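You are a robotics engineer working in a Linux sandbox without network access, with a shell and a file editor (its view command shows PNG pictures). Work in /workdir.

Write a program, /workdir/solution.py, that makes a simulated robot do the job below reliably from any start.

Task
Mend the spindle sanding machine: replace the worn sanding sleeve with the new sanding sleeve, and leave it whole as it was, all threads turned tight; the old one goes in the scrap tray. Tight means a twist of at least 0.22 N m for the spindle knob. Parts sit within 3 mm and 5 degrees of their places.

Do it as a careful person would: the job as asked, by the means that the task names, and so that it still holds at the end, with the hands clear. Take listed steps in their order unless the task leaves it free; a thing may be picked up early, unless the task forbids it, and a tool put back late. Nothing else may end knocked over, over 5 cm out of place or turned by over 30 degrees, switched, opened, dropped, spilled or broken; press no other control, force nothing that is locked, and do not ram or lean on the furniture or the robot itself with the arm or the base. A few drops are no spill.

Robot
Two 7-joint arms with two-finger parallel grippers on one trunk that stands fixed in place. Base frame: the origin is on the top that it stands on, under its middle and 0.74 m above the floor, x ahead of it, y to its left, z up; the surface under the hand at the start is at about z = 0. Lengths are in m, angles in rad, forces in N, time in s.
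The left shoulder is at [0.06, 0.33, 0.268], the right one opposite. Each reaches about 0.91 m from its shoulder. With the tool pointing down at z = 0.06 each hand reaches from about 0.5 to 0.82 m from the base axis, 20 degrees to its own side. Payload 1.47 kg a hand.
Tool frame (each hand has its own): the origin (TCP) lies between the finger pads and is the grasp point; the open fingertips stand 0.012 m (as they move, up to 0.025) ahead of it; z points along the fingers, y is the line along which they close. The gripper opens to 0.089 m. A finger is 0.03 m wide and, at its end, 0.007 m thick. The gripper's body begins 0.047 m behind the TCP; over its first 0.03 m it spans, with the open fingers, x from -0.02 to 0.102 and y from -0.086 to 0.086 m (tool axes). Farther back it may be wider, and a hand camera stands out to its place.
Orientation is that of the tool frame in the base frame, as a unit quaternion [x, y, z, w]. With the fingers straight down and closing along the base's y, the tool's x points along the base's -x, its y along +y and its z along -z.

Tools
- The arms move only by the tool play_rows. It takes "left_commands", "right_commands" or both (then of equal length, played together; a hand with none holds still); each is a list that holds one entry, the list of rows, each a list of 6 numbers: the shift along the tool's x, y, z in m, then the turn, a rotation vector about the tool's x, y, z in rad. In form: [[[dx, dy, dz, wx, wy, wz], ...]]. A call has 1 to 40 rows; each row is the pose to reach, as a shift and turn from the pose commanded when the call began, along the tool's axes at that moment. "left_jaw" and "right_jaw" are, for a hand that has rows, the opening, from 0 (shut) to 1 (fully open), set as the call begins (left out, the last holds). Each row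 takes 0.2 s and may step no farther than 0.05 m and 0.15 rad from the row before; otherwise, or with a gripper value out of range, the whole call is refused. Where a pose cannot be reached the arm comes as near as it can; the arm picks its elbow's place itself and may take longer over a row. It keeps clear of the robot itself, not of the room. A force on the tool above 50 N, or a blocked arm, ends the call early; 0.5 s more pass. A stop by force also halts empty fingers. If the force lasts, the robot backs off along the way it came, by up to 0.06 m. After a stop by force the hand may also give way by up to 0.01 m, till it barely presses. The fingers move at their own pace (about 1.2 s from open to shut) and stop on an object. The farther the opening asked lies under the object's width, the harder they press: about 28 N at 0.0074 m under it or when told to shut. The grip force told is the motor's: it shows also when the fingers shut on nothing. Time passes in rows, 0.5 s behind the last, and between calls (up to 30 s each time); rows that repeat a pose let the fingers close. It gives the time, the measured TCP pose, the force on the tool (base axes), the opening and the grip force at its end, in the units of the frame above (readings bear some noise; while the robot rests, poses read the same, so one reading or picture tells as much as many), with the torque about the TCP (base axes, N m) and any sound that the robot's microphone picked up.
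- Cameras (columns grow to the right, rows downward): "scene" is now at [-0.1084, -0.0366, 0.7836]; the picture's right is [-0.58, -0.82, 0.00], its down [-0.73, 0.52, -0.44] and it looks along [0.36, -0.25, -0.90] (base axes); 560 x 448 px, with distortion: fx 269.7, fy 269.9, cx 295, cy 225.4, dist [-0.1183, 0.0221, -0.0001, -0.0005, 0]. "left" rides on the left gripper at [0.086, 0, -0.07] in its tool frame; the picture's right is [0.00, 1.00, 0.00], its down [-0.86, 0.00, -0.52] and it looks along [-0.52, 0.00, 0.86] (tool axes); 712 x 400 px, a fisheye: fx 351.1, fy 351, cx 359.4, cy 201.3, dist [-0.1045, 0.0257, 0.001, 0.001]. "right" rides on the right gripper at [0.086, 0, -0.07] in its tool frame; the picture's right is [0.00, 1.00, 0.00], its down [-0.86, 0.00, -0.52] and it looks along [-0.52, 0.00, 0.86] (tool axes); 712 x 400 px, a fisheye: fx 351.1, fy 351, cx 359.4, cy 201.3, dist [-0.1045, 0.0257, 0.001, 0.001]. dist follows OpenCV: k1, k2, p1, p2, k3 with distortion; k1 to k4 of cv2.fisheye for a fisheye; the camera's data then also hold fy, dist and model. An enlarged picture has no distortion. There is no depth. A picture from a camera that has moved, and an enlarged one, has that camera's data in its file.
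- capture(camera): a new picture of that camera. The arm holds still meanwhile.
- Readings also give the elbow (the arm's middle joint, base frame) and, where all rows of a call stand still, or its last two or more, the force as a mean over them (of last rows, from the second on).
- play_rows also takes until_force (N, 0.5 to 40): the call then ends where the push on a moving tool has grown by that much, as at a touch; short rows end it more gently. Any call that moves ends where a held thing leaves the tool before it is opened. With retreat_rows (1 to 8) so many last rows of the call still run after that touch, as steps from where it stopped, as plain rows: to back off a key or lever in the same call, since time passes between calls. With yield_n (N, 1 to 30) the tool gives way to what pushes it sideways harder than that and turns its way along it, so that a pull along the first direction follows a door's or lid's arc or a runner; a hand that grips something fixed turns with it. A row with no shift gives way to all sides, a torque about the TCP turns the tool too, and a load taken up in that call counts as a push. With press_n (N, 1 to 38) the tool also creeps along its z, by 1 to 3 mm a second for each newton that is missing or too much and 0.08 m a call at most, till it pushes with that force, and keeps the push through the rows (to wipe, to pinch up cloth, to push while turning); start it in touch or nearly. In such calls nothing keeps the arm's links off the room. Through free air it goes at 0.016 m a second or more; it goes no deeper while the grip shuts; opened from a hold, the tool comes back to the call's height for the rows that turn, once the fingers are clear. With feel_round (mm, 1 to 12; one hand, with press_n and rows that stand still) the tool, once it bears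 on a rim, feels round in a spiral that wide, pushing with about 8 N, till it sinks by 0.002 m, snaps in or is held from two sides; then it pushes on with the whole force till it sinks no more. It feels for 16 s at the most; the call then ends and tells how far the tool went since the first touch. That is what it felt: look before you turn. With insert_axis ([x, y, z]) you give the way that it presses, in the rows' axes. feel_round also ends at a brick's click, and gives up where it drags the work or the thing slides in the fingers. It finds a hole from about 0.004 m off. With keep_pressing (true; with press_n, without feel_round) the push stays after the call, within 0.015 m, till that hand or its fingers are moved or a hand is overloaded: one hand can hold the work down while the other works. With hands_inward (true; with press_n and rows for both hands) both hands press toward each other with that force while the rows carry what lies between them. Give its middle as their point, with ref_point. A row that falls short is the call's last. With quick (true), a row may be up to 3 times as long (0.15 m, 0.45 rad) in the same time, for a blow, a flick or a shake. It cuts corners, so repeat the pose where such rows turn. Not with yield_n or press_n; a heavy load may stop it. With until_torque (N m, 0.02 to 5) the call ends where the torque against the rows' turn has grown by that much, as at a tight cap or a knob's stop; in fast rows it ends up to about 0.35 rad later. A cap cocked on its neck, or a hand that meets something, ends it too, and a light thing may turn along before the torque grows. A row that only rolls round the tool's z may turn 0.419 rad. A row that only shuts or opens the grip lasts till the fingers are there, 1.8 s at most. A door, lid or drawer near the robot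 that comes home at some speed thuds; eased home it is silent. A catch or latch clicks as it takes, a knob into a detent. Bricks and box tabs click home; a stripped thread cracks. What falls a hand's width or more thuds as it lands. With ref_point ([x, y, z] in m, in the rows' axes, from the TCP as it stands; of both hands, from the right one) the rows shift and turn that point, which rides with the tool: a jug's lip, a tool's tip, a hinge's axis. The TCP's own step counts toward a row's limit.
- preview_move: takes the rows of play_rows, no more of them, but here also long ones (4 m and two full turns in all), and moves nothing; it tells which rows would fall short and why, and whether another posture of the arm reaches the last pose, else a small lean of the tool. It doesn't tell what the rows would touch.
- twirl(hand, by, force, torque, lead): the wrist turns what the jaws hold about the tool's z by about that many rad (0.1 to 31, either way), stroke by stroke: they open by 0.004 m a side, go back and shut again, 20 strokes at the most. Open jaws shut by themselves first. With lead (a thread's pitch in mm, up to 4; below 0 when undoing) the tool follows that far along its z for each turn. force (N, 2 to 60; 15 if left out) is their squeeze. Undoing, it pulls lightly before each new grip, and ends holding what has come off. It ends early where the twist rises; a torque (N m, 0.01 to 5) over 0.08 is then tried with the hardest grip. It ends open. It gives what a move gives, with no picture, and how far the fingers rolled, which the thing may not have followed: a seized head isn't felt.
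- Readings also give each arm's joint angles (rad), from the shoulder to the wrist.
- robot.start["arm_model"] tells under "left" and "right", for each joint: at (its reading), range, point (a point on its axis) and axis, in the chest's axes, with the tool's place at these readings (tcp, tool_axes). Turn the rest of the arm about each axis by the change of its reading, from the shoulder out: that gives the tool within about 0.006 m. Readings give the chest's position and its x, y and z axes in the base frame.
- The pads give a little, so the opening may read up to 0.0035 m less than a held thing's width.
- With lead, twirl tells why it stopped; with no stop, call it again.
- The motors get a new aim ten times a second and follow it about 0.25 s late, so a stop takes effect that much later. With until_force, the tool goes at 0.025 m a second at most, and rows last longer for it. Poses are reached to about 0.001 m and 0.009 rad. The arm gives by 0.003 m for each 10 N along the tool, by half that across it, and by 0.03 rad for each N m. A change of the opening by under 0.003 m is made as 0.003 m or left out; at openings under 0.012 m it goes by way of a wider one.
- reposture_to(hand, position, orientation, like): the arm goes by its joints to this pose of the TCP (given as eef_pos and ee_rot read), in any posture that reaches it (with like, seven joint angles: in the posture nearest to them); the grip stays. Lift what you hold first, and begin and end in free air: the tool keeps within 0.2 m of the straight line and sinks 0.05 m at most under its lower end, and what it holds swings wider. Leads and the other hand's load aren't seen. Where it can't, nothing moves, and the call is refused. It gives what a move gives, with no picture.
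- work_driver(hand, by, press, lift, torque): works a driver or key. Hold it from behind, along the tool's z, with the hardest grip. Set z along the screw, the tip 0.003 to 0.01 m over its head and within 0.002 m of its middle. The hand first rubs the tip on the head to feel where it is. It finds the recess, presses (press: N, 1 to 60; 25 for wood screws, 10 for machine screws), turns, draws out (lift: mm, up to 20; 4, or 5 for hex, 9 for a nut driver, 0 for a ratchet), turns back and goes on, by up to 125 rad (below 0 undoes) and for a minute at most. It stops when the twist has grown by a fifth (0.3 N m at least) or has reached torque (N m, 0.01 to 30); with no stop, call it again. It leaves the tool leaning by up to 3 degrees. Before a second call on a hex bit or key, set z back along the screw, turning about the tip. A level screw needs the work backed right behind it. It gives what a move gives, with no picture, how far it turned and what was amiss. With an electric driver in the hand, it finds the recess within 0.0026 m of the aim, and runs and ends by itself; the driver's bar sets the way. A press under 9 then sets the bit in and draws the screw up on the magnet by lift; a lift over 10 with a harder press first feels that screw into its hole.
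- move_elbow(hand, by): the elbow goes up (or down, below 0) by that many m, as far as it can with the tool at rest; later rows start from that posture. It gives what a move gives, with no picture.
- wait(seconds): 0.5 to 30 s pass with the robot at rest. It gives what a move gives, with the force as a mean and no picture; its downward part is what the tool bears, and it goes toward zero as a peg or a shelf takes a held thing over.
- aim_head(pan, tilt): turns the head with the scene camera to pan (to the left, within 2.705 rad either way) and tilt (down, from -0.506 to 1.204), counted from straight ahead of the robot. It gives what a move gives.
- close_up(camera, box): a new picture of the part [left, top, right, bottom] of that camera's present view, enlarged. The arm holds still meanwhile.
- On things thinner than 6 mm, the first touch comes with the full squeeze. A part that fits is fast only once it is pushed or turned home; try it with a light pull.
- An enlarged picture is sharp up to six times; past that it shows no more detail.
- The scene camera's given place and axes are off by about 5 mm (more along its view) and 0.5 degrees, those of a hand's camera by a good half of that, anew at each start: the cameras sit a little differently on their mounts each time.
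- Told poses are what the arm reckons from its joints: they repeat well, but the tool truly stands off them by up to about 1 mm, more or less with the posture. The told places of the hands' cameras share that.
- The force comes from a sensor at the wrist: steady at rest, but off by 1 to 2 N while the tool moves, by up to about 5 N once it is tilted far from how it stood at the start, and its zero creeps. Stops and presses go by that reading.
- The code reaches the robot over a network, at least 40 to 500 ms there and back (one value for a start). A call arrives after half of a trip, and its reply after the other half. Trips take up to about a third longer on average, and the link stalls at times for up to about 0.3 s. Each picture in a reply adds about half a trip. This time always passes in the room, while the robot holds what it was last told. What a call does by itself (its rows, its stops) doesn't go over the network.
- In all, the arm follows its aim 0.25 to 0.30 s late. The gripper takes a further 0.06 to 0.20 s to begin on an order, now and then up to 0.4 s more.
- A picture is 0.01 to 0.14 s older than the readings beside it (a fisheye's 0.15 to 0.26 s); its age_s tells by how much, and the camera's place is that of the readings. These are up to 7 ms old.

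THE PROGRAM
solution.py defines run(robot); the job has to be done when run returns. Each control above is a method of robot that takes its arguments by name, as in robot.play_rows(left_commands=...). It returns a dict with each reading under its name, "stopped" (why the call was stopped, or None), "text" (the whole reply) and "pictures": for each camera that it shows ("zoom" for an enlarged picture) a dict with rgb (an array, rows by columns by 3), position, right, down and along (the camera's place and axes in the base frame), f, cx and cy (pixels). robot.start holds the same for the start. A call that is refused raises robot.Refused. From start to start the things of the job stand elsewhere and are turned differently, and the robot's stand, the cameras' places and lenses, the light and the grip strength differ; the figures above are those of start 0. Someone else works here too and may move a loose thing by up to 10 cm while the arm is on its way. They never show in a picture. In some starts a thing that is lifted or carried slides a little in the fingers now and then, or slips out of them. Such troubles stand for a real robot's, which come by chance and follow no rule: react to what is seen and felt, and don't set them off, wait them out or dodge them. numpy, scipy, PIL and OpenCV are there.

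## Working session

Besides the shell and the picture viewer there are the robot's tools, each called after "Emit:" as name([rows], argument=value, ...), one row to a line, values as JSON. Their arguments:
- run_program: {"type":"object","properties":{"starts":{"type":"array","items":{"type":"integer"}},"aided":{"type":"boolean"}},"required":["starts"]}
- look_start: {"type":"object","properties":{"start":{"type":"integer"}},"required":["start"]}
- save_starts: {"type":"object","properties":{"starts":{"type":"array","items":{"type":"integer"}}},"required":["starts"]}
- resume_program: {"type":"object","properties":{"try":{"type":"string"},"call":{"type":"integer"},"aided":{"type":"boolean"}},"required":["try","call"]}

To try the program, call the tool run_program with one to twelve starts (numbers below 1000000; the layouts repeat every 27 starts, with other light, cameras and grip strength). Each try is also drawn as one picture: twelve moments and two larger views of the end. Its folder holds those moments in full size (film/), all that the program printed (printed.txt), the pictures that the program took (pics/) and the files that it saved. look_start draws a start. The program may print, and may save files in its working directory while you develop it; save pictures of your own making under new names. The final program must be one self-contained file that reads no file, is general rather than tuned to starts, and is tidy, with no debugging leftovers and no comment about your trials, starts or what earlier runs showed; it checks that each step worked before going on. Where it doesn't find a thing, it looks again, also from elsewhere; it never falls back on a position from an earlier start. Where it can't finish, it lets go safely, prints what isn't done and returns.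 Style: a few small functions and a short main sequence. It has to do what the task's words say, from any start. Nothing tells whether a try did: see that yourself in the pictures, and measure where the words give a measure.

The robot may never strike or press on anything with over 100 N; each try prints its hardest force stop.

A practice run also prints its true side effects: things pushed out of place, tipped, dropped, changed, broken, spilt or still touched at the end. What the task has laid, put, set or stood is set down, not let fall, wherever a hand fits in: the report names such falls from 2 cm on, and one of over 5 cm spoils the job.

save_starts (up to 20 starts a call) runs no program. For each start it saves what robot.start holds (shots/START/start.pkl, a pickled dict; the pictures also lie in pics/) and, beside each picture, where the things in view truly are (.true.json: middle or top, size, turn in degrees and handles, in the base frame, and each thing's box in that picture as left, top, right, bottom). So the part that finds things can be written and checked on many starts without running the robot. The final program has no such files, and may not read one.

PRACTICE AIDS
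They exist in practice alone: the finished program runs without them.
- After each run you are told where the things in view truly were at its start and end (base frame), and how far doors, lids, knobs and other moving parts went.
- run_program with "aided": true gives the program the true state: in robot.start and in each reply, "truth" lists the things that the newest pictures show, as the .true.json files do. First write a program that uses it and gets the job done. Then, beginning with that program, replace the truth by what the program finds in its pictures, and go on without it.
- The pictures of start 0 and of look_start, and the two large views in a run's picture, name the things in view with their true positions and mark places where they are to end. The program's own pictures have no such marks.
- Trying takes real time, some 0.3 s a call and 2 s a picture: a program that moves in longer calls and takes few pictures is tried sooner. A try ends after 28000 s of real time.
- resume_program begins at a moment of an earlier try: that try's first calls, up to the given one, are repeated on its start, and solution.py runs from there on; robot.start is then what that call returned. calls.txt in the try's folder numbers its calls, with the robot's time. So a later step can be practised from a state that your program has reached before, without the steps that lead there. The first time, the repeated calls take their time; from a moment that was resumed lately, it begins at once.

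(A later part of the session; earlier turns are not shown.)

```bash
cd /workdir && cat src/f_handle.py src/g_knob.py src/h_main.py dev/tail.py
```

```text
# ---------------------------------------------------------------- handling parts

def facing(part, pose):
    """A yaw of the tool at which the pads lie flat on a part, and the angle after which that repeats."""
    axis = pose.turn.apply(UP)
    if np.hypot(*axis[:2]) > 0.1:
        return np.arctan2(axis[1], axis[0]), np.pi
    return heading(pose.turn), LOBE if part is KNOB else ROUND[1]


def grasp(part, pose, yaw):
    """The tool's pose that grips a part from above, however it lies."""
    tilt, _, height = min(part.rests, key=lambda rest: abs(rest[0] - tilt_of(pose)))
    return Pose(pose.at + spin(yaw).apply([0.01 * np.sin(tilt), 0, height]), down(yaw))


def close_on(arm, part, tool, width):
    """Comes down on a part and grips it where it is that wide."""
    arm.go(above(tool.at, arm.aim.at[2]), tool.turn, right_jaw=min((width + ROOM) / OPEN, 1.0))
    arm.creep(*tool)
    arm.grip(part, width)


def approach(arm, part):
    """Finds a loose part and looks at it again from close by; gives its pose, the grasp and its width there.

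    A lying part is taken by its ends if its sides are out of reach."""
    pose = find(arm, part)
    best, period = facing(part, pose)
    yaws = [yaw for yaw in best + ROUND if not 0.53 < abs(wrap(yaw - best, period)) < 1.5]
    yaw = hover(arm, above(pose.at, grasp(part, pose, best).at[2]), yaws,
                lambda yaw: 0.5 * abs(wrap(yaw - best, period)) + 0.05 * (period > 2 and np.cos(yaw - best) < 0))
    arm.creep(grasp(part, pose, yaw).at + 0.065 * UP, right_jaw=(part.width + ROOM) / OPEN)
    pose = expect(part, *recognise(arm, part, pose.at))
    arm.known[part.name], (best, period) = pose.at, facing(part, pose)
    askew = abs(wrap(yaw - best, period))
    if 0.6 < askew < 1.35:
        raise Trouble(f"the {part.name} lies otherwise than it seemed")
    return pose, grasp(part, pose, yaw), part.width if askew < 1 else 2 * half(part)


def pick_up(arm, part):
    """Grips a loose part; gives the pose in which it lay. One under the table's edge is drawn out by its rim."""
    pose, (at, turn), width = approach(arm, part)
    under = arm.move(at + 0.045 * UP, step=0.005, until_force=8)
    if under:
        arm.go(arm.aim.at + 0.004 * UP)
        at = above(pose.at, at[2]) + turn.apply([0.012, 0, 0])
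    close_on(arm, part, Pose(at, turn), width)
    arm.held = part
    if under:
        arm.creep(at + turn.apply([0.025, 0, -0.008]))
    return pose


def set_down(arm, at, turn):
    """Lowers the held part on to a level place till it touches, lets go and draws back."""
    part = arm.held
    arm.go(above(at, arm.aim.at[2]), turn)
    arm.creep(at + (half(part) + part.grip + 0.025) * UP)
    if not arm.move(at + 0.012 * UP, step=0.002, until_force=4):
        raise Trouble(f"the {part.name} touched nothing")
    arm.release(arm.gripped + ROOM)
    arm.go(arm.aim.at - turn.apply(0.07 * UP), step=0.02)


def stand_up(arm, part, pose):
    """Sets the held part down nearer to upright than it lay, or at least so that the hand can do that next."""
    ahead, across, _ = spin(-heading(arm.aim.turn)).apply(pose.turn.apply(UP))
    wrong_way = abs(across) > 0.7 or part is KNOB and ahead < -0.1
    set_down(arm, *free_place(arm, 0.0 if wrong_way else min(tilt_of(pose), 1.25)))


def draw_off(arm, part):
    """Lifts the gripped part off the spindle."""
    arm.held = part
    arm.creep(above(arm.aim.at, STUD_Z + 0.008 + half(part) + part.grip), force=20)


def fetch(arm, part):
    """Gets a part into the hand from wherever it is; upright, unless it is scrap."""
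    foot = arm.known[DISC.name]
    score, pose = inspect(arm, part) if gap(arm.known.get(part.name, foot), foot) < 0.06 else (0.0, None)
    if score > SURE:
        if part is KNOB:
            unscrew(arm, pose)
        else:
            close_on(arm, part, Pose(pose.at + part.grip * UP, down(bearing(pose.at))), part.width)
        return draw_off(arm, part)
    for _ in range(5):
        pose = pick_up(arm, part)
        if part is WORN or tilt_of(pose) < 0.1 and gap(pose.at, arm.aim.at) < 0.005:
            return
        stand_up(arm, part, pose)
    raise Trouble(f"the {part.name} does not stay upright")


def park(arm, part):
    """Sets the held part down on the bench and makes sure that it stands there."""
    set_down(arm, *free_place(arm, 0.0))
    if tilt_of(find(arm, part)) > 0.1:
        raise Trouble(f"the {part.name} does not stand")


def scrapped(arm):
    return gap(find(arm, WORN).at, find(arm, TRAY).at) < 0.06


def scrap(arm, part):
    """Sets the held sleeve down in the tray and makes sure that it is in."""
    at = find(arm, TRAY).at
    hover(arm, above(at, 0.05), ROUND, lambda yaw: 0.0)
    arm.creep(above(at, 0.16))
    set_down(arm, above(expect(TRAY, *measure(arm.look(), TRAY, at)).at, TRAY_Z), arm.aim.turn)
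    if not scrapped(arm):
        raise Trouble(f"the {part.name} is not in the tray")


def line_up(arm, part):
    """Holds the part over the spindle; gives a function for the tool's pose that puts its middle on the axis at a height."""
    foot = find(arm, DISC).at
    arm.go(above(foot, STUD_Z + 0.025 + half(part) + part.grip))
    view = arm.look()
    foot, pose = expect(DISC, *measure(view, DISC, foot)).at, expect(part, *in_hand(view, part, arm.width))
    tip = np.cross(pose.turn.apply(UP), UP)
    level = Rot.from_rotvec(tip * (np.linalg.norm(tip) > 0.03))
    return lambda z: Pose(above(foot, z) + level.apply(view.tool.at - pose.at), level * view.tool.turn)


def fit(arm, part):
    """Slides the held part down the spindle, lets go and makes sure that it sits; gives its pose."""
    top, push = (DRUM_Z, 10) if part is NEW else (STUD_Z, 4)
    home, tool_for = part.seat + THREAD * (part is KNOB), line_up(arm, part)
    highest = tool_for(home + 0.004).at[2]
    arm.creep(*tool_for(top + half(part) + 0.005))
    arm.move(*tool_for(home - 0.006), step=0.002, until_force=push)
    if arm.pose().at[2] > highest:
        arm.play([[0] * 6], press_n=8, feel_round=4)
        arm.move(above(arm.aim.at, highest - 0.01), step=0.002, until_force=push)
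    if arm.pose().at[2] > highest:
        draw_off(arm, part)
        raise Trouble(f"the {part.name} did not go home")
    arm.release(part.width + ROOM)
    pose = expect(part, *inspect(arm, part))
    if pose.at[2] > home + 0.004:
        raise Trouble(f"the {part.name} sits too high")
    return pose


# ---------------------------------------------------------------- the knob

def flats(pose, roll):
    """The yaw, about roll from facing outward, at which the pads lie on two of the knob's lobes each."""
    near = bearing(pose.at) + roll
    return near + wrap(heading(pose.turn) - near, LOBE)


def regrip(arm, at, roll):
    """Takes a new hold of the knob, with the hand turned about roll from facing outward."""
    arm.release(0.05)
    tool = arm.pose()
    yaw = flats(tool, roll)
    arm.roll(yaw - bearing(at) - wrap(heading(tool.turn) - bearing(at)))
    arm.go(at, down(yaw))
    arm.grip(KNOB, KNOB.width)


def threaded(arm):
    """Whether the gripped knob resists a light pull."""
    start = arm.pose().at[2]
    arm.play([[0, 0, -0.0035, 0, 0, 0]] * 2)
    risen = arm.pose().at[2] - start
    arm.play([[0, 0, 0.0035, 0, 0, 0]])
    return risen < 0.0022


def unscrew(arm, pose):
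    """Undoes the knob by half turns till it is free."""
    at, turn = grasp(KNOB, pose, flats(pose, -np.pi / 2))
    close_on(arm, KNOB, Pose(at, turn), KNOB.width)
    for _ in range(20):
        arm.roll(np.pi)
        at = at + PITCH / 2 * UP
        if at[2] > KNOB.seat + KNOB.grip + 0.006 and not threaded(arm):
            return
        regrip(arm, at, -np.pi / 2)
    raise Trouble("the knob does not come off")


def twist(arm):
    """The twist on the gripped knob, as a mean, since single readings chatter."""
    return np.mean([arm.call("wait", seconds=0.5)["right_torque"][2] for _ in range(8)])


def tighten(arm, at):
    """Turns the knob on by small steps, bearing down so that the machine stays put; tells whether it became tight."""
    regrip(arm, at, 0.5)
    arm.move(at - 0.004 * UP, step=0.001)
    closed, twists = arm.width, [0.0, 0.0]
    for _ in range(12):
        arm.roll(-0.065)
        twists.append(twist(arm))
        forced_open = arm.width > closed + 0.0008
        if np.mean(twists[-3:]) > (0.24 if forced_open else TIGHT):
            return True
    return False


def turn_down(arm, pose):
    """Turns the knob down by half turns till it is tight."""
    (at, turn), caught = grasp(KNOB, pose, flats(pose, np.pi / 2)), False
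    close_on(arm, KNOB, Pose(at, turn), KNOB.width)
    for _ in range(24):
        start = heading(arm.pose().turn)
        if caught:
            stopped = arm.roll(-np.pi, step=0.3, until_torque=0.15)
        else:
            stopped = arm.roll(-np.pi, step=0.15, until_torque=0.15, press_n=4)
            caught = threaded(arm)
        turned = np.pi / 2 + wrap(start - heading(arm.pose().turn) - np.pi / 2)
        at = above(at, max(at[2] - caught * PITCH * turned / (2 * np.pi), KNOB.seat + KNOB.grip))
        if stopped and tighten(arm, at):
            return
        regrip(arm, at, np.pi / 2)
    raise Trouble("the knob does not become tight")


def screw_on(arm, part):
    """Sets the held knob on the stud, turns it down tight and makes sure that it is down."""
    turn_down(arm, fit(arm, part))
    arm.release(part.width + ROOM)
    if abs(expect(part, *inspect(arm, part)).at[2] - part.seat) > 0.002:
        raise Trouble("the knob is tight but not down on the washer")


# ---------------------------------------------------------------- the job

def make_ready(arm):
    """Clears the left arm away, calibrates the camera and finds the tray and the new sleeve."""
    left = arm.pose("left")
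    arm.call("play_rows", left_commands=[rows_of(left, straight(left, Pose(np.array([0.24, 0.25, 0.64]), down(np.pi))))])
    arm.unwind()
    calibrate(arm)
    find(arm, TRAY)
    find(arm, NEW)


def shift(arm, part, put):
    fetch(arm, part)
    put(arm, part)


def check_tray(arm):
    if not scrapped(arm):
        shift(arm, WORN, scrap)


def let_go(arm):
    """Sets down what the hand holds, and takes the open hand up."""
    if arm.held:
        set_down(arm, *free_place(arm, 0.0))
    arm.release()
    arm.rise()


def works(arm, step, *details):
    """Tries a step, anew with an empty hand after each mishap; tells whether it worked."""
    for attempt in range(6):
        try:
            if attempt:
                let_go(arm)
            step(arm, *details)
            return True
        except Trouble as trouble:
            print(f"Mishap: {trouble}.")
    return False


def run(robot):
    arm = Arm(robot)
    steps = [("finding the things", make_ready),
             ("taking the knob off", shift, KNOB, park),
             ("taking the washer off", shift, WASHER, park),
             ("putting the worn sleeve in the tray", shift, WORN, scrap),
             ("fitting the new sleeve", shift, NEW, fit),
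             ("fitting the washer", shift, WASHER, fit),
             ("tightening the knob", shift, KNOB, screw_on),
             ("checking the tray", check_tray)]
    while steps and works(arm, *steps[0][1:]):
        steps.pop(0)
    if steps:
        works(arm, let_go)
        print(f"Not done: {', '.join(step[0] for step in steps)}.")
    else:
        print("The new sleeve is fitted, the knob is tight and the worn sleeve is in the tray.")


# ======== dev logging
import time as _time, json as _json
np.set_printoptions(precision=4, suppress=True, linewidth=200)
_arm = [None]; _log = open('log.txt', 'w'); _print = print
def _say(*a): _print(*a, file=_log, flush=True)
def print(*a): _print(*a); _say('!!', *a)
def _truth():
    T = _arm[0].state.get('truth') or []
    arm = _arm[0]; held = ''
    for t in T:
        if arm.held and arm.held.name.split()[0] in t['name']:
            p = arm.pose(); held = f"HELD {(p.turn.inv().apply(t['centre'] - p.at) * 1e3 - [0, 0, arm.held.grip * 1e3]).round(1)}/{t['tilt']} "
    return held + ' '.join(f"{t['name'][:4]}{t['centre']}/{t['tilt']}" for t in T if any(k in t['name'] for k in ('knob', 'washer', 'sanding sleeve')))
_call = Arm.call
_n = [0]
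def _logged(self, name, **o):
    _arm[0] = self
    r = _call(self, name, **o); _n[0] += 1
    if 'right_eef_pos' in r:
        known = ('t:', 'left_', 'right_', 'chest', 'head', 'left joints allow', 'right joints allow')
        extra = [l[:150] for l in r['text'].split('\n') if not l.startswith(known) and l != r['stopped']]
        p = self.pose(); opts = {k: (round(v, 2) if isinstance(v, float) else v) for k, v in o.items() if 'commands' not in k and k not in ('like', 'orientation', 'position')}
        rows = len(o.get('right_commands', [[]])[0])
        _say(f"  #{_n[0]} {name[:4]}{rows} {opts or ''} t={r.get('t')} p={p.at} yaw={heading(p.turn):.3f} z={p.turn.apply(UP)[:2].round(3)} F={r.get('right_force')} T={r['right_torque'][2]} w={self.width} q={np.round(np.array(self.state['right_joint angles'])[:3] - [bearing(p.at), 0, 0], 1).tolist()} e={self.state['right_elbow'][2]:.2f} g={r.get('right_finger_force')} {'STOP ' + r['stopped'][:130] if r['stopped'] else ''} {extra or ''}")
    elif name == 'preview_move':
        _say(f"  #{_n[0]} preview {r['text'][:160]}")
    else:
        _say(f"  #{_n[0]} {name} {_truth() if name == 'capture' else ''}")
    return r
Arm.call = _logged
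def _wrap(name):
    f = globals()[name]
    def g(view, part, *a, **k):
        t = _time.process_time(); r = f(view, part, *a, **k)
        if name == 'search':
            _say(f" * search {part.name} n={len(r)}", r[np.argmax(r[:, 0])] if len(r) else '', f"({_time.process_time() - t:.1f}s)"); return r
        s, p = r; extra = ''
        if name == 'in_hand':
            tool = view.tool; extra = f" rel={(tool.turn.inv().apply(p.at - tool.at) * 1e3 - [0, 0, part.grip * 1e3]).round(1)} tip={np.degrees(tool.turn.inv().apply(p.turn.apply(UP))[:2]).round(1)}"
        _say(f" * {name} {part.name} {s:.2f}", '' if p is None else f"{p.at} tilt={np.degrees(tilt_of(p)):.0f} hd={heading(p.turn):.2f}", extra, f"({_time.process_time() - t:.1f}s)")
        return r
    globals()[name] = g
for _f in ('search', 'measure', 'on_spindle', 'in_hand', 'examine'): _wrap(_f)
def _step(name):
    f = globals()[name]
    def g(*a, **k):
        if name not in ('twist', 'threaded'): _say(f"== {name} {' '.join(x.name for x in a if isinstance(x, Part))} t={_arm[0].state.get('t') if _arm[0] else 0}")
        if name == 'fetch': _say('   STATE', _json.dumps(dict(n=_n[0], mount=a[0].mount.tolist(), known={k: v.tolist() for k, v in a[0].known.items()}))); np.save(f'bare{_n[0]}.npy', a[0].solid)
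        r = f(*a, **k)
        if name in ('twist', 'threaded'): _say('   ->', name, r)
        if name == 'calibrate': _say('   mount', _arm[0].mount * 1e3)
        return r
    globals()[name] = g
for _f in ('calibrate', 'fetch', 'unscrew', 'park', 'scrap', 'pick_up', 'stand_up', 'fit', 'screw_on', 'tighten', 'twist', 'threaded', 'let_go', 'check_tray'): _step(_f)

_looks = []
def _keep(name):
    f = getattr(Arm, name)
    def g(self, *a):
        v = f(self, *a)
        _looks.append(dict(n=_n[0], zoom=a[0].tolist() if a else None, at=v.tool.at.tolist(), q=v.tool.turn.as_quat().tolist(), mount=self.mount.tolist(), width=self.width, held=self.held and self.held.name, truth=_looks[-1]['truth'] if a else self.state.get('truth')))
        _json.dump(_looks, open('looks.json', 'w'))
        return v
    setattr(Arm, name, g)
_keep('look'); _keep('look_at')
```

Emit:
run_program(starts=[21,10,14,24,23,6,2,5,8,13,17,26], aided=true)

```text
start 21: the program ran to its end; ended at 1274 s after 623 calls; force stops 0; side effects: sleeve worn was dropped, not set down; picture: runs/055_start21/film.png
truly, at the start (base frame, m): new sanding sleeve middle [0.224, 0.025, 0.038], turned 105.0 degrees; drum washer middle [0.24, -0.195, 0.149], turned -90.0 degrees; spindle knob middle [0.24, -0.195, 0.166], turned -90.0 degrees; worn sanding sleeve middle [0.24, -0.195, 0.106], turned -90.0 degrees; sleeve tray top [0.225, -0.525, 0.004], turned -88.0 degrees; spindle sanding machine middle [0.241, -0.195, 0.085], turned -90.0 degrees; sander leaflet middle [0.492, -0.162, 0.133], turned -94.0 degrees; scrap tray middle [0.225, -0.525, 0.015], turned -88.0 degrees
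truly, at the end (base frame, m): new sanding sleeve middle [0.237, -0.198, 0.106], turned -67.0 degrees; drum washer middle [0.238, -0.197, 0.148], turned 70.0 degrees; spindle knob middle [0.237, -0.198, 0.166], turned 40.0 degrees; worn sanding sleeve middle [0.229, -0.516, 0.025], turned -15.0 degrees; sleeve tray top [0.226, -0.524, 0.004], turned -86.0 degrees; scrap tray middle [0.226, -0.524, 0.015], turned -86.0 degrees; spindle sanding machine middle [0.238, -0.198, 0.085], turned -89.0 degrees
DROP knob #102 [ 0.37 -0.32  0.26] -> ([0.37, -0.331, 0.013], 0)
DROP wash #147 [0.33 0.03 0.26] -> ([0.33, -0.006, 0.005], 0)
DROP worn #192 [ 0.26 -0.47  0.26] -> ([0.216, -0.544, 0.025], 90)
DROP new  #241 [ 0.25 -0.1   0.26] -> ([0.253, -0.024, 0.021], 90)
 - the washer slipped out of the fingers.
 - the washer slipped out of the fingers.
DROP knob #381 [ 0.39 -0.47  0.11] -> ([0.367, -0.474, 0.017], 61)
 - the hand did not get through to its place.
The new sleeve is fitted, the knob is tight and the worn sleeve is in the tray.

start 10: the program ran to its end; ended at 719 s after 406 calls; force stops 1, the hardest at 54 N; side effects: none; picture: runs/055_start10/film.png
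truly, at the start (base frame, m): new sanding sleeve middle [0.19, 0.168, 0.038], turned 139.0 degrees; drum washer middle [0.24, -0.195, 0.149], turned -90.0 degrees; spindle knob middle [0.24, -0.195, 0.166], turned -90.0 degrees; worn sanding sleeve middle [0.24, -0.195, 0.106], turned -90.0 degrees; sleeve tray top [0.225, -0.525, 0.004], turned -88.0 degrees; sander leaflet middle [0.568, -0.135, 0.133], turned -93.0 degrees; spindle sanding machine middle [0.241, -0.195, 0.085], turned -90.0 degrees
truly, at the end (base frame, m): new sanding sleeve middle [0.19, 0.168, 0.038], turned 139.0 degrees; drum washer middle [0.354, -0.327, 0.024], turned 155.0 degrees; spindle knob middle [0.24, 0.04, 0.013], turned -58.0 degrees; worn sanding sleeve middle [0.24, -0.195, 0.106], turned -90.0 degrees; sleeve tray top [0.225, -0.525, 0.004], turned -88.0 degrees; scrap tray middle [0.225, -0.525, 0.015], turned -88.0 degrees; spindle sanding machine middle [0.242, -0.195, 0.085], turned -90.0 degrees
DROP wash #132 [ 0.35 -0.34  0.26] -> ([0.354, -0.327, 0.024], 90)
 - the washer is nowhere to be seen.
 - the washer is nowhere to be seen.
 - the washer is nowhere to be seen.
 - the hand was stopped on its way.
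 - the washer is nowhere to be seen.
Not done: taking the washer off, putting the worn sleeve in the tray, fitting the new sleeve, fitting the wash

start 14: the program ran to its end; ended at 551 s after 250 calls; force stops 0; side effects: spindle sander is still touched; spindle knob is still touched; picture: runs/055_start14/film.png
truly, at the start (base frame, m): new sanding sleeve middle [0.374, -0.066, 0.038], turned -107.0 degrees; drum washer middle [0.29, -0.295, 0.149], turned -90.0 degrees; spindle knob middle [0.29, -0.295, 0.166], turned -90.0 degrees; worn sanding sleeve middle [0.29, -0.295, 0.106], turned -90.0 degrees; sleeve tray top [0.275, -0.625, 0.004], turned -88.0 degrees; sander leaflet middle [0.568, -0.198, 0.133], turned -95.0 degrees; spindle sanding machine middle [0.291, -0.295, 0.085], turned -90.0 degrees; mallet core block middle [0.398, 0.182, 0.01], turned -96.0 degrees; smooth mallet cheek middle [0.26, 0.177, 0.01], turned -93.0 degrees; scrap tray middle [0.275, -0.625, 0.015], turned -88.0 degrees
truly, at the end (base frame, m): new sanding sleeve middle [0.382, -0.068, 0.038], turned -99.0 degrees; drum washer middle [0.291, -0.315, 0.149], turned -92.0 degrees; spindle knob middle [0.283, -0.586, 0.264], turned -119.0 degrees; worn sanding sleeve middle [0.291, -0.315, 0.106], turned -92.0 degrees; sleeve tray top [0.28, -0.633, 0.004], turned -89.0 degrees; scrap tray middle [0.28, -0.633, 0.015], turned -89.0 degrees; spindle sanding machine middle [0.293, -0.315, 0.085], turned -92.0 degrees
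DROP knob #118 [ 0.29 -0.17  0.26] -> ([0.31, -0.076, 0.013], 180)
 - the hand was stopped on its way.
 - the hand was stopped on its way.
 - the hand was stopped on its way.
 - the hand was stopped on its way.
 - the hand was stopped on its way.
 - the hand was stopped on its way.
 - the hand was stopped on its way.
 - play_rows was refused: row 1 steps farther than a row can; nothing moved.
 - play_rows was refused: row 1 steps farther than a row can; nothing moved.
 - play_rows was refused: row 1 steps farther than a row can; nothing moved.
 - play_rows was refused: row 1 steps farther than a row can; nothing moved.
Not done: taking the knob off, taking the washer off, putting the worn sleeve in the tray, fitting the new sle

start 24: the program ran to its end; ended at 952 s after 538 calls; force stops 0; side effects: none; picture: runs/055_start24/film.png
truly, at the start (base frame, m): new sanding sleeve middle [0.228, 0.013, 0.038], turned 126.0 degrees; drum washer middle [0.24, -0.195, 0.149], turned -90.0 degrees; spindle knob middle [0.24, -0.195, 0.166], turned -90.0 degrees; worn sanding sleeve middle [0.24, -0.195, 0.106], turned -90.0 degrees; sleeve tray top [0.225, -0.525, 0.004], turned -88.0 degrees; sander leaflet middle [0.514, -0.221, 0.133], turned -101.0 degrees; spindle sanding machine middle [0.241, -0.195, 0.085], turned -90.0 degrees; scrap tray middle [0.225, -0.525, 0.015], turned -88.0 degrees
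truly, at the end (base frame, m): new sanding sleeve middle [0.24, -0.195, 0.106], turned 59.0 degrees; drum washer middle [0.24, -0.195, 0.148], turned -45.0 degrees; spindle knob middle [0.24, -0.195, 0.166], turned 97.0 degrees; worn sanding sleeve middle [0.224, -0.517, 0.025], turned -180.0 degrees; sleeve tray top [0.225, -0.525, 0.004], turned -88.0 degrees; scrap tray middle [0.225, -0.525, 0.015], turned -88.0 degrees; spindle sanding machine middle [0.242, -0.195, 0.085], turned -90.0 degrees
DROP wash #133 [0.16 0.07 0.26] -> ([0.169, 0.054, 0.005], 0)
 - the washer slipped out of the fingers.
DROP worn #207 [ 0.26 -0.48  0.26] -> ([0.333, -0.498, 0.021], 90)
 - the washer slipped out of the fingers.
DROP knob #333 [ 0.24 -0.19  0.26] -> ([0.278, -0.129, 0.081], 180)
 - the hand did not get through to its place.
The new sleeve is fitted, the knob is tight and the worn sleeve is in the tray.

start 23: the program ran to its end; ended at 979 s after 468 calls; force stops 0; side effects: none; picture: runs/055_start23/film.png
truly, at the start (base frame, m): new sanding sleeve middle [0.199, 0.022, 0.038], turned 147.0 degrees; drum washer middle [0.24, -0.195, 0.149], turned -90.0 degrees; spindle knob middle [0.24, -0.195, 0.166], turned -90.0 degrees; worn sanding sleeve middle [0.24, -0.195, 0.106], turned -90.0 degrees; sleeve tray top [0.225, -0.525, 0.004], turned -88.0 degrees; sander leaflet middle [0.515, -0.127, 0.133], turned -104.0 degrees; spindle sanding machine middle [0.241, -0.195, 0.085], turned -90.0 degrees
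truly, at the end (base frame, m): new sanding sleeve middle [0.24, -0.195, 0.106], turned -38.0 degrees; drum washer middle [0.24, -0.195, 0.148], turned -128.0 degrees; spindle knob middle [0.24, -0.196, 0.166], turned 96.0 degrees; worn sanding sleeve middle [0.225, -0.523, 0.042], turned -40.0 degrees; sleeve tray top [0.225, -0.525, 0.004], turned -88.0 degrees; scrap tray middle [0.225, -0.525, 0.015], turned -88.0 degrees; spindle sanding machine middle [0.241, -0.196, 0.085], turned -90.0 degrees
DROP wash #126 [0.36 0.01 0.26] -> ([0.348, -0.011, 0.005], 0)
DROP new  #196 [ 0.22 -0.01  0.26] -> ([0.161, 0.035, 0.021], 90)
DROP wash #269 [ 0.24 -0.2   0.26] -> ([0.259, -0.152, 0.073], 180)
The new sleeve is fitted, the knob is tight and the worn sleeve is in the tray.

start 6: the program ran to its end; ended at 1144 s after 604 calls; force stops 0; side effects: none; picture: runs/055_start6/film.png
truly, at the start (base frame, m): new sanding sleeve middle [0.219, -0.002, 0.038], turned 30.0 degrees; drum washer middle [0.24, -0.195, 0.149], turned -90.0 degrees; spindle knob middle [0.24, -0.195, 0.166], turned -90.0 degrees; worn sanding sleeve middle [0.24, -0.195, 0.106], turned -90.0 degrees; sleeve tray top [0.225, -0.525, 0.004], turned -88.0 degrees; sander leaflet middle [0.556, -0.128, 0.133], turned -95.0 degrees; spindle sanding machine middle [0.241, -0.195, 0.085], turned -90.0 degrees; mallet core block middle [0.348, 0.282, 0.01], turned -96.0 degrees
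truly, at the end (base frame, m): new sanding sleeve middle [0.24, -0.191, 0.106], turned -29.0 degrees; drum washer middle [0.24, -0.191, 0.148], turned 124.0 degrees; spindle knob middle [0.24, -0.191, 0.166], turned 38.0 degrees; worn sanding sleeve middle [0.236, -0.505, 0.042], turned 106.0 degrees; sleeve tray top [0.225, -0.525, 0.004], turned -88.0 degrees; scrap tray middle [0.225, -0.525, 0.015], turned -88.0 degrees; spindle sanding machine middle [0.241, -0.191, 0.085], turned -89.0 degrees
DROP knob #104 [ 0.35 -0.29  0.26] -> ([0.429, -0.278, 0.018], 56)
 - the knob lies otherwise than it seemed.
 - the hand did not get through to its place.
 - the fingers missed the knob.
DROP wash #253 [ 0.31 -0.1   0.26] -> ([0.302, -0.113, 0.073], 0)
DROP worn #297 [ 0.29 -0.42  0.26] -> ([0.311, -0.34, 0.021], 90)
DROP new  #350 [ 0.25 -0.14  0.26] -> ([0.247, -0.127, 0.106], 0)
DROP wash #405 [0.36 0.01 0.18] -> ([0.361, 0.009, 0.005], 0)
The new sleeve is fitted, the knob is tight and the worn sleeve is in the tray.

start 2: the program ran to its end; ended at 1252 s after 591 calls; force stops 0; side effects: none; picture: runs/055_start2/film.png
truly, at the start (base frame, m): new sanding sleeve middle [0.169, -0.014, 0.038], turned 48.0 degrees; drum washer middle [0.29, -0.195, 0.149], turned -90.0 degrees; spindle knob middle [0.29, -0.195, 0.166], turned -90.0 degrees; worn sanding sleeve middle [0.29, -0.195, 0.106], turned -90.0 degrees; sleeve tray top [0.275, -0.525, 0.004], turned -88.0 degrees; sander leaflet middle [0.548, -0.122, 0.133], turned -82.0 degrees; scrap tray middle [0.275, -0.525, 0.015], turned -88.0 degrees; spindle sanding machine middle [0.291, -0.195, 0.085], turned -90.0 degrees; mallet core block middle [0.398, 0.282, 0.01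], turned -96.0 degrees
truly, at the end (base frame, m): new sanding sleeve middle [0.29, -0.197, 0.106], turned 119.0 degrees; drum washer middle [0.29, -0.197, 0.148], turned 119.0 degrees; spindle knob middle [0.289, -0.197, 0.166], turned 27.0 degrees; worn sanding sleeve middle [0.273, -0.531, 0.025], turned -15.0 degrees; sleeve tray top [0.275, -0.525, 0.004], turned -88.0 degrees; scrap tray middle [0.275, -0.525, 0.015], turned -88.0 degrees; spindle sanding machine middle [0.291, -0.197, 0.085], turned -93.0 degrees
DROP knob #109 [0.31 0.   0.26] -> ([0.405, -0.056, 0.018], 90)
 - the fingers missed the knob.
 - the fingers missed the knob.
DROP wash #208 [ 0.31 -0.06  0.26] -> ([0.297, -0.066, 0.005], 180)
 - the hand did not get through to its place.
DROP worn #292 [ 0.32 -0.26  0.26] -> []
 - the fingers missed the washer.
 - the hand did not get through to its place.
The new sleeve is fitted, the knob is tight and the worn sleeve is in the tray.

start 5: the program ran to its end; ended at 940 s after 467 calls; force stops 0; side effects: none; picture: runs/055_start5/film.png
truly, at the start (base frame, m): new sanding sleeve middle [0.183, 0.021, 0.038], turned -135.0 degrees; drum washer middle [0.24, -0.195, 0.149], turned -90.0 degrees; spindle knob middle [0.24, -0.195, 0.166], turned -90.0 degrees; worn sanding sleeve middle [0.24, -0.195, 0.106], turned -90.0 degrees; sleeve tray top [0.225, -0.525, 0.004], turned -88.0 degrees; sander leaflet middle [0.504, -0.252, 0.133], turned -83.0 degrees; spindle sanding machine middle [0.241, -0.195, 0.085], turned -90.0 degrees
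truly, at the end (base frame, m): new sanding sleeve middle [0.241, -0.195, 0.106], turned 146.0 degrees; drum washer middle [0.241, -0.196, 0.148], turned -25.0 degrees; spindle knob middle [0.24, -0.195, 0.166], turned 35.0 degrees; worn sanding sleeve middle [0.226, -0.529, 0.042], turned 150.0 degrees; sleeve tray top [0.225, -0.525, 0.004], turned -88.0 degrees; scrap tray middle [0.225, -0.525, 0.015], turned -88.0 degrees; spindle sanding machine middle [0.242, -0.195, 0.085], turned -92.0 degrees; sander leaflet middle [0.504, -0.252, 0.133], turned -83.0 degrees
DROP wash #132 [ 0.24 -0.09  0.26] -> ([0.245, -0.1, 0.073], 0)
DROP new  #206 [ 0.22 -0.04  0.26] -> ([0.213, -0.025, 0.038], 0)
DROP knob #279 [ 0.31 -0.06  0.26] -> ([0.283, 0.167, 0.013], 0)
The new sleeve is fitted, the knob is tight and the worn sleeve is in the tray.

start 8: the program ran to its end; ended at 900 s after 403 calls; force stops 0; side effects: none; picture: runs/055_start8/film.png
truly, at the start (base frame, m): new sanding sleeve middle [0.125, 0.001, 0.038], turned -41.0 degrees; drum washer middle [0.24, -0.195, 0.149], turned -90.0 degrees; spindle knob middle [0.24, -0.195, 0.166], turned -90.0 degrees; worn sanding sleeve middle [0.24, -0.195, 0.106], turned -90.0 degrees; sleeve tray top [0.225, -0.525, 0.004], turned -88.0 degrees; spindle sanding machine middle [0.241, -0.195, 0.085], turned -90.0 degrees; sander leaflet middle [0.512, -0.144, 0.133], turned -99.0 degrees; scrap tray middle [0.225, -0.525, 0.015], turned -88.0 degrees
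truly, at the end (base frame, m): new sanding sleeve middle [0.24, -0.195, 0.106], turned 6.0 degrees; drum washer middle [0.241, -0.195, 0.149], turned -134.0 degrees; spindle knob middle [0.284, -0.068, 0.017], turned 27.0 degrees; worn sanding sleeve middle [0.227, -0.525, 0.042], turned -112.0 degrees; sleeve tray top [0.225, -0.525, 0.004], turned -88.0 degrees; spindle sanding machine middle [0.242, -0.195, 0.085], turned -90.0 degrees; sander leaflet middle [0.512, -0.144, 0.133], turned -99.0 degrees
DROP knob #111 [ 0.27 -0.11  0.26] -> ([0.271, -0.117, 0.081], 0)
DROP new  #202 [ 0.12 -0.    0.22] -> ([0.075, -0.035, 0.021], 90)
DROP wash #274 [ 0.33 -0.27  0.26] -> ([0.323, -0.255, 0.073], 0)
DROP knob #324 [ 0.24 -0.2   0.26] -> ([0.284, -0.068, 0.017], 63)
 - the hand did not get through to its place.
 - the hand did not get through to its place.
 - the hand did not get through to its place.
 - the knob lies otherwise than it seemed.
 - the hand did not get through to its place.
Not done: tightening the knob, checking the tray.

start 13: the program ran to its end; ended at 2284 s after 875 calls; force stops 0; side effects: sleeve worn was dropped, not set down; picture: runs/055_start13/film.png
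truly, at the start (base frame, m): new sanding sleeve middle [0.206, 0.031, 0.038], turned -124.0 degrees; drum washer middle [0.24, -0.195, 0.149], turned -90.0 degrees; spindle knob middle [0.24, -0.195, 0.166], turned -90.0 degrees; worn sanding sleeve middle [0.24, -0.195, 0.106], turned -90.0 degrees; sleeve tray top [0.225, -0.525, 0.004], turned -88.0 degrees; spindle sanding machine middle [0.241, -0.195, 0.085], turned -90.0 degrees; sander leaflet middle [0.554, -0.115, 0.133], turned -82.0 degrees; scrap tray middle [0.225, -0.525, 0.015], turned -88.0 degrees
truly, at the end (base frame, m): new sanding sleeve middle [0.24, -0.194, 0.106], turned 164.0 degrees; drum washer middle [0.24, -0.194, 0.149], turned -94.0 degrees; spindle knob middle [0.67, -0.733, -0.599], turned -58.0 degrees; worn sanding sleeve middle [0.233, -0.52, 0.025], turned -60.0 degrees; sleeve tray top [0.22, -0.529, 0.004], turned -89.0 degrees; scrap tray middle [0.22, -0.529, 0.015], turned -89.0 degrees
DROP knob #111 [ 0.26 -0.21  0.26] -> ([0.405, -0.108, 0.017], 61)
 - the knob slipped out of the fingers.
 - the hand did not get through to its place.
DROP wash #339 [ 0.27 -0.15  0.26] -> ([0.271, -0.147, 0.073], 0)
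 - the washer slipped out of the fingers.
DROP worn #406 [ 0.22 -0.52  0.26] -> ([0.208, -0.536, 0.025], 90)
DROP wash #481 [ 0.27 -0.14  0.26] -> ([0.276, -0.123, 0.073], 0)
DROP knob #534 [ 0.42 -0.41  0.22] -> ([0.67, -0.733, -0.599], 91)
 - the knob is nowhere to be seen.
 - the knob is nowhere to be seen.
 - the knob is nowhere to be seen.
 - the knob is nowhere to be seen.
 - the knob is nowhere to be seen.
Not done: tightening the knob, checking the tray.

start 17: the program ran to its end; ended at 1174 s after 612 calls; force stops 0; side effects: none; picture: runs/055_start17/film.png
truly, at the start (base frame, m): new sanding sleeve middle [0.234, 0.184, 0.038], turned -141.0 degrees; drum washer middle [0.24, -0.195, 0.149], turned -90.0 degrees; spindle knob middle [0.24, -0.195, 0.166], turned -90.0 degrees; worn sanding sleeve middle [0.24, -0.195, 0.106], turned -90.0 degrees; sleeve tray top [0.225, -0.525, 0.004], turned -88.0 degrees; sander leaflet middle [0.525, -0.077, 0.133], turned -92.0 degrees; spindle sanding machine middle [0.241, -0.195, 0.085], turned -90.0 degrees; mallet core block middle [0.348, 0.282, 0.01], turned -96.0 degrees
truly, at the end (base frame, m): new sanding sleeve middle [0.238, -0.198, 0.106], turned 105.0 degrees; drum washer middle [0.239, -0.197, 0.148], turned 112.0 degrees; spindle knob middle [0.239, -0.198, 0.166], turned -143.0 degrees; worn sanding sleeve middle [0.218, -0.53, 0.025], turned 120.0 degrees; sleeve tray top [0.225, -0.525, 0.004], turned -88.0 degrees; scrap tray middle [0.225, -0.525, 0.015], turned -88.0 degrees; spindle sanding machine middle [0.24, -0.197, 0.085], turned -90.0 degrees
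DROP knob #109 [ 0.26 -0.13  0.26] -> ([0.231, 0.044, 0.017], 63)
DROP wash #179 [ 0.25 -0.15  0.26] -> ([0.247, -0.143, 0.073], 0)
DROP worn #219 [ 0.27 -0.24  0.26] -> ([0.4, -0.347, 0.022], 90)
 - the washer slipped out of the fingers.
 - the washer slipped out of the fingers.
DROP wash #335 [ 0.25 -0.16  0.26] -> ([0.254, -0.148, 0.073], 0)
DROP knob #389 [ 0.39 -0.3   0.26] -> ([0.293, -0.426, 0.018], 90)
The new sleeve is fitted, the knob is tight and the worn sleeve is in the tray.

start 26: the program ran to its end; ended at 1012 s after 530 calls; force stops 0; side effects: none; picture: runs/055_start26/film.png
truly, at the start (base frame, m): new sanding sleeve middle [0.224, 0.139, 0.038], turned 138.0 degrees; drum washer middle [0.24, -0.195, 0.149], turned -90.0 degrees; spindle knob middle [0.24, -0.195, 0.166], turned -90.0 degrees; worn sanding sleeve middle [0.24, -0.195, 0.106], turned -90.0 degrees; sleeve tray top [0.225, -0.525, 0.004], turned -88.0 degrees; spindle sanding machine middle [0.241, -0.195, 0.085], turned -90.0 degrees; sander leaflet middle [0.526, -0.092, 0.133], turned -86.0 degrees; scrap tray middle [0.225, -0.525, 0.015], turned -88.0 degrees
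truly, at the end (base frame, m): new sanding sleeve middle [0.24, -0.195, 0.106], turned -176.0 degrees; drum washer middle [0.24, -0.195, 0.148], turned 134.0 degrees; spindle knob middle [0.24, -0.195, 0.166], turned 97.0 degrees; worn sanding sleeve middle [0.224, -0.525, 0.042], turned 94.0 degrees; sleeve tray top [0.225, -0.525, 0.004], turned -88.0 degrees; scrap tray middle [0.225, -0.525, 0.015], turned -88.0 degrees; spindle sanding machine middle [0.242, -0.195, 0.085], turned -90.0 degrees
DROP wash #126 [ 0.34 -0.22  0.26] -> ([0.334, -0.22, 0.073], 0)
DROP new  #197 [0.25 0.07 0.26] -> ([0.189, 0.142, 0.021], 90)
 - the new sleeve slipped out of the fingers.
 - the fingers missed the knob.
DROP knob #357 [ 0.45 -0.44  0.18] -> ([0.443, -0.435, 0.013], 0)
The new sleeve is fitted, the knob is tight and the worn sleeve is in the tray.
```

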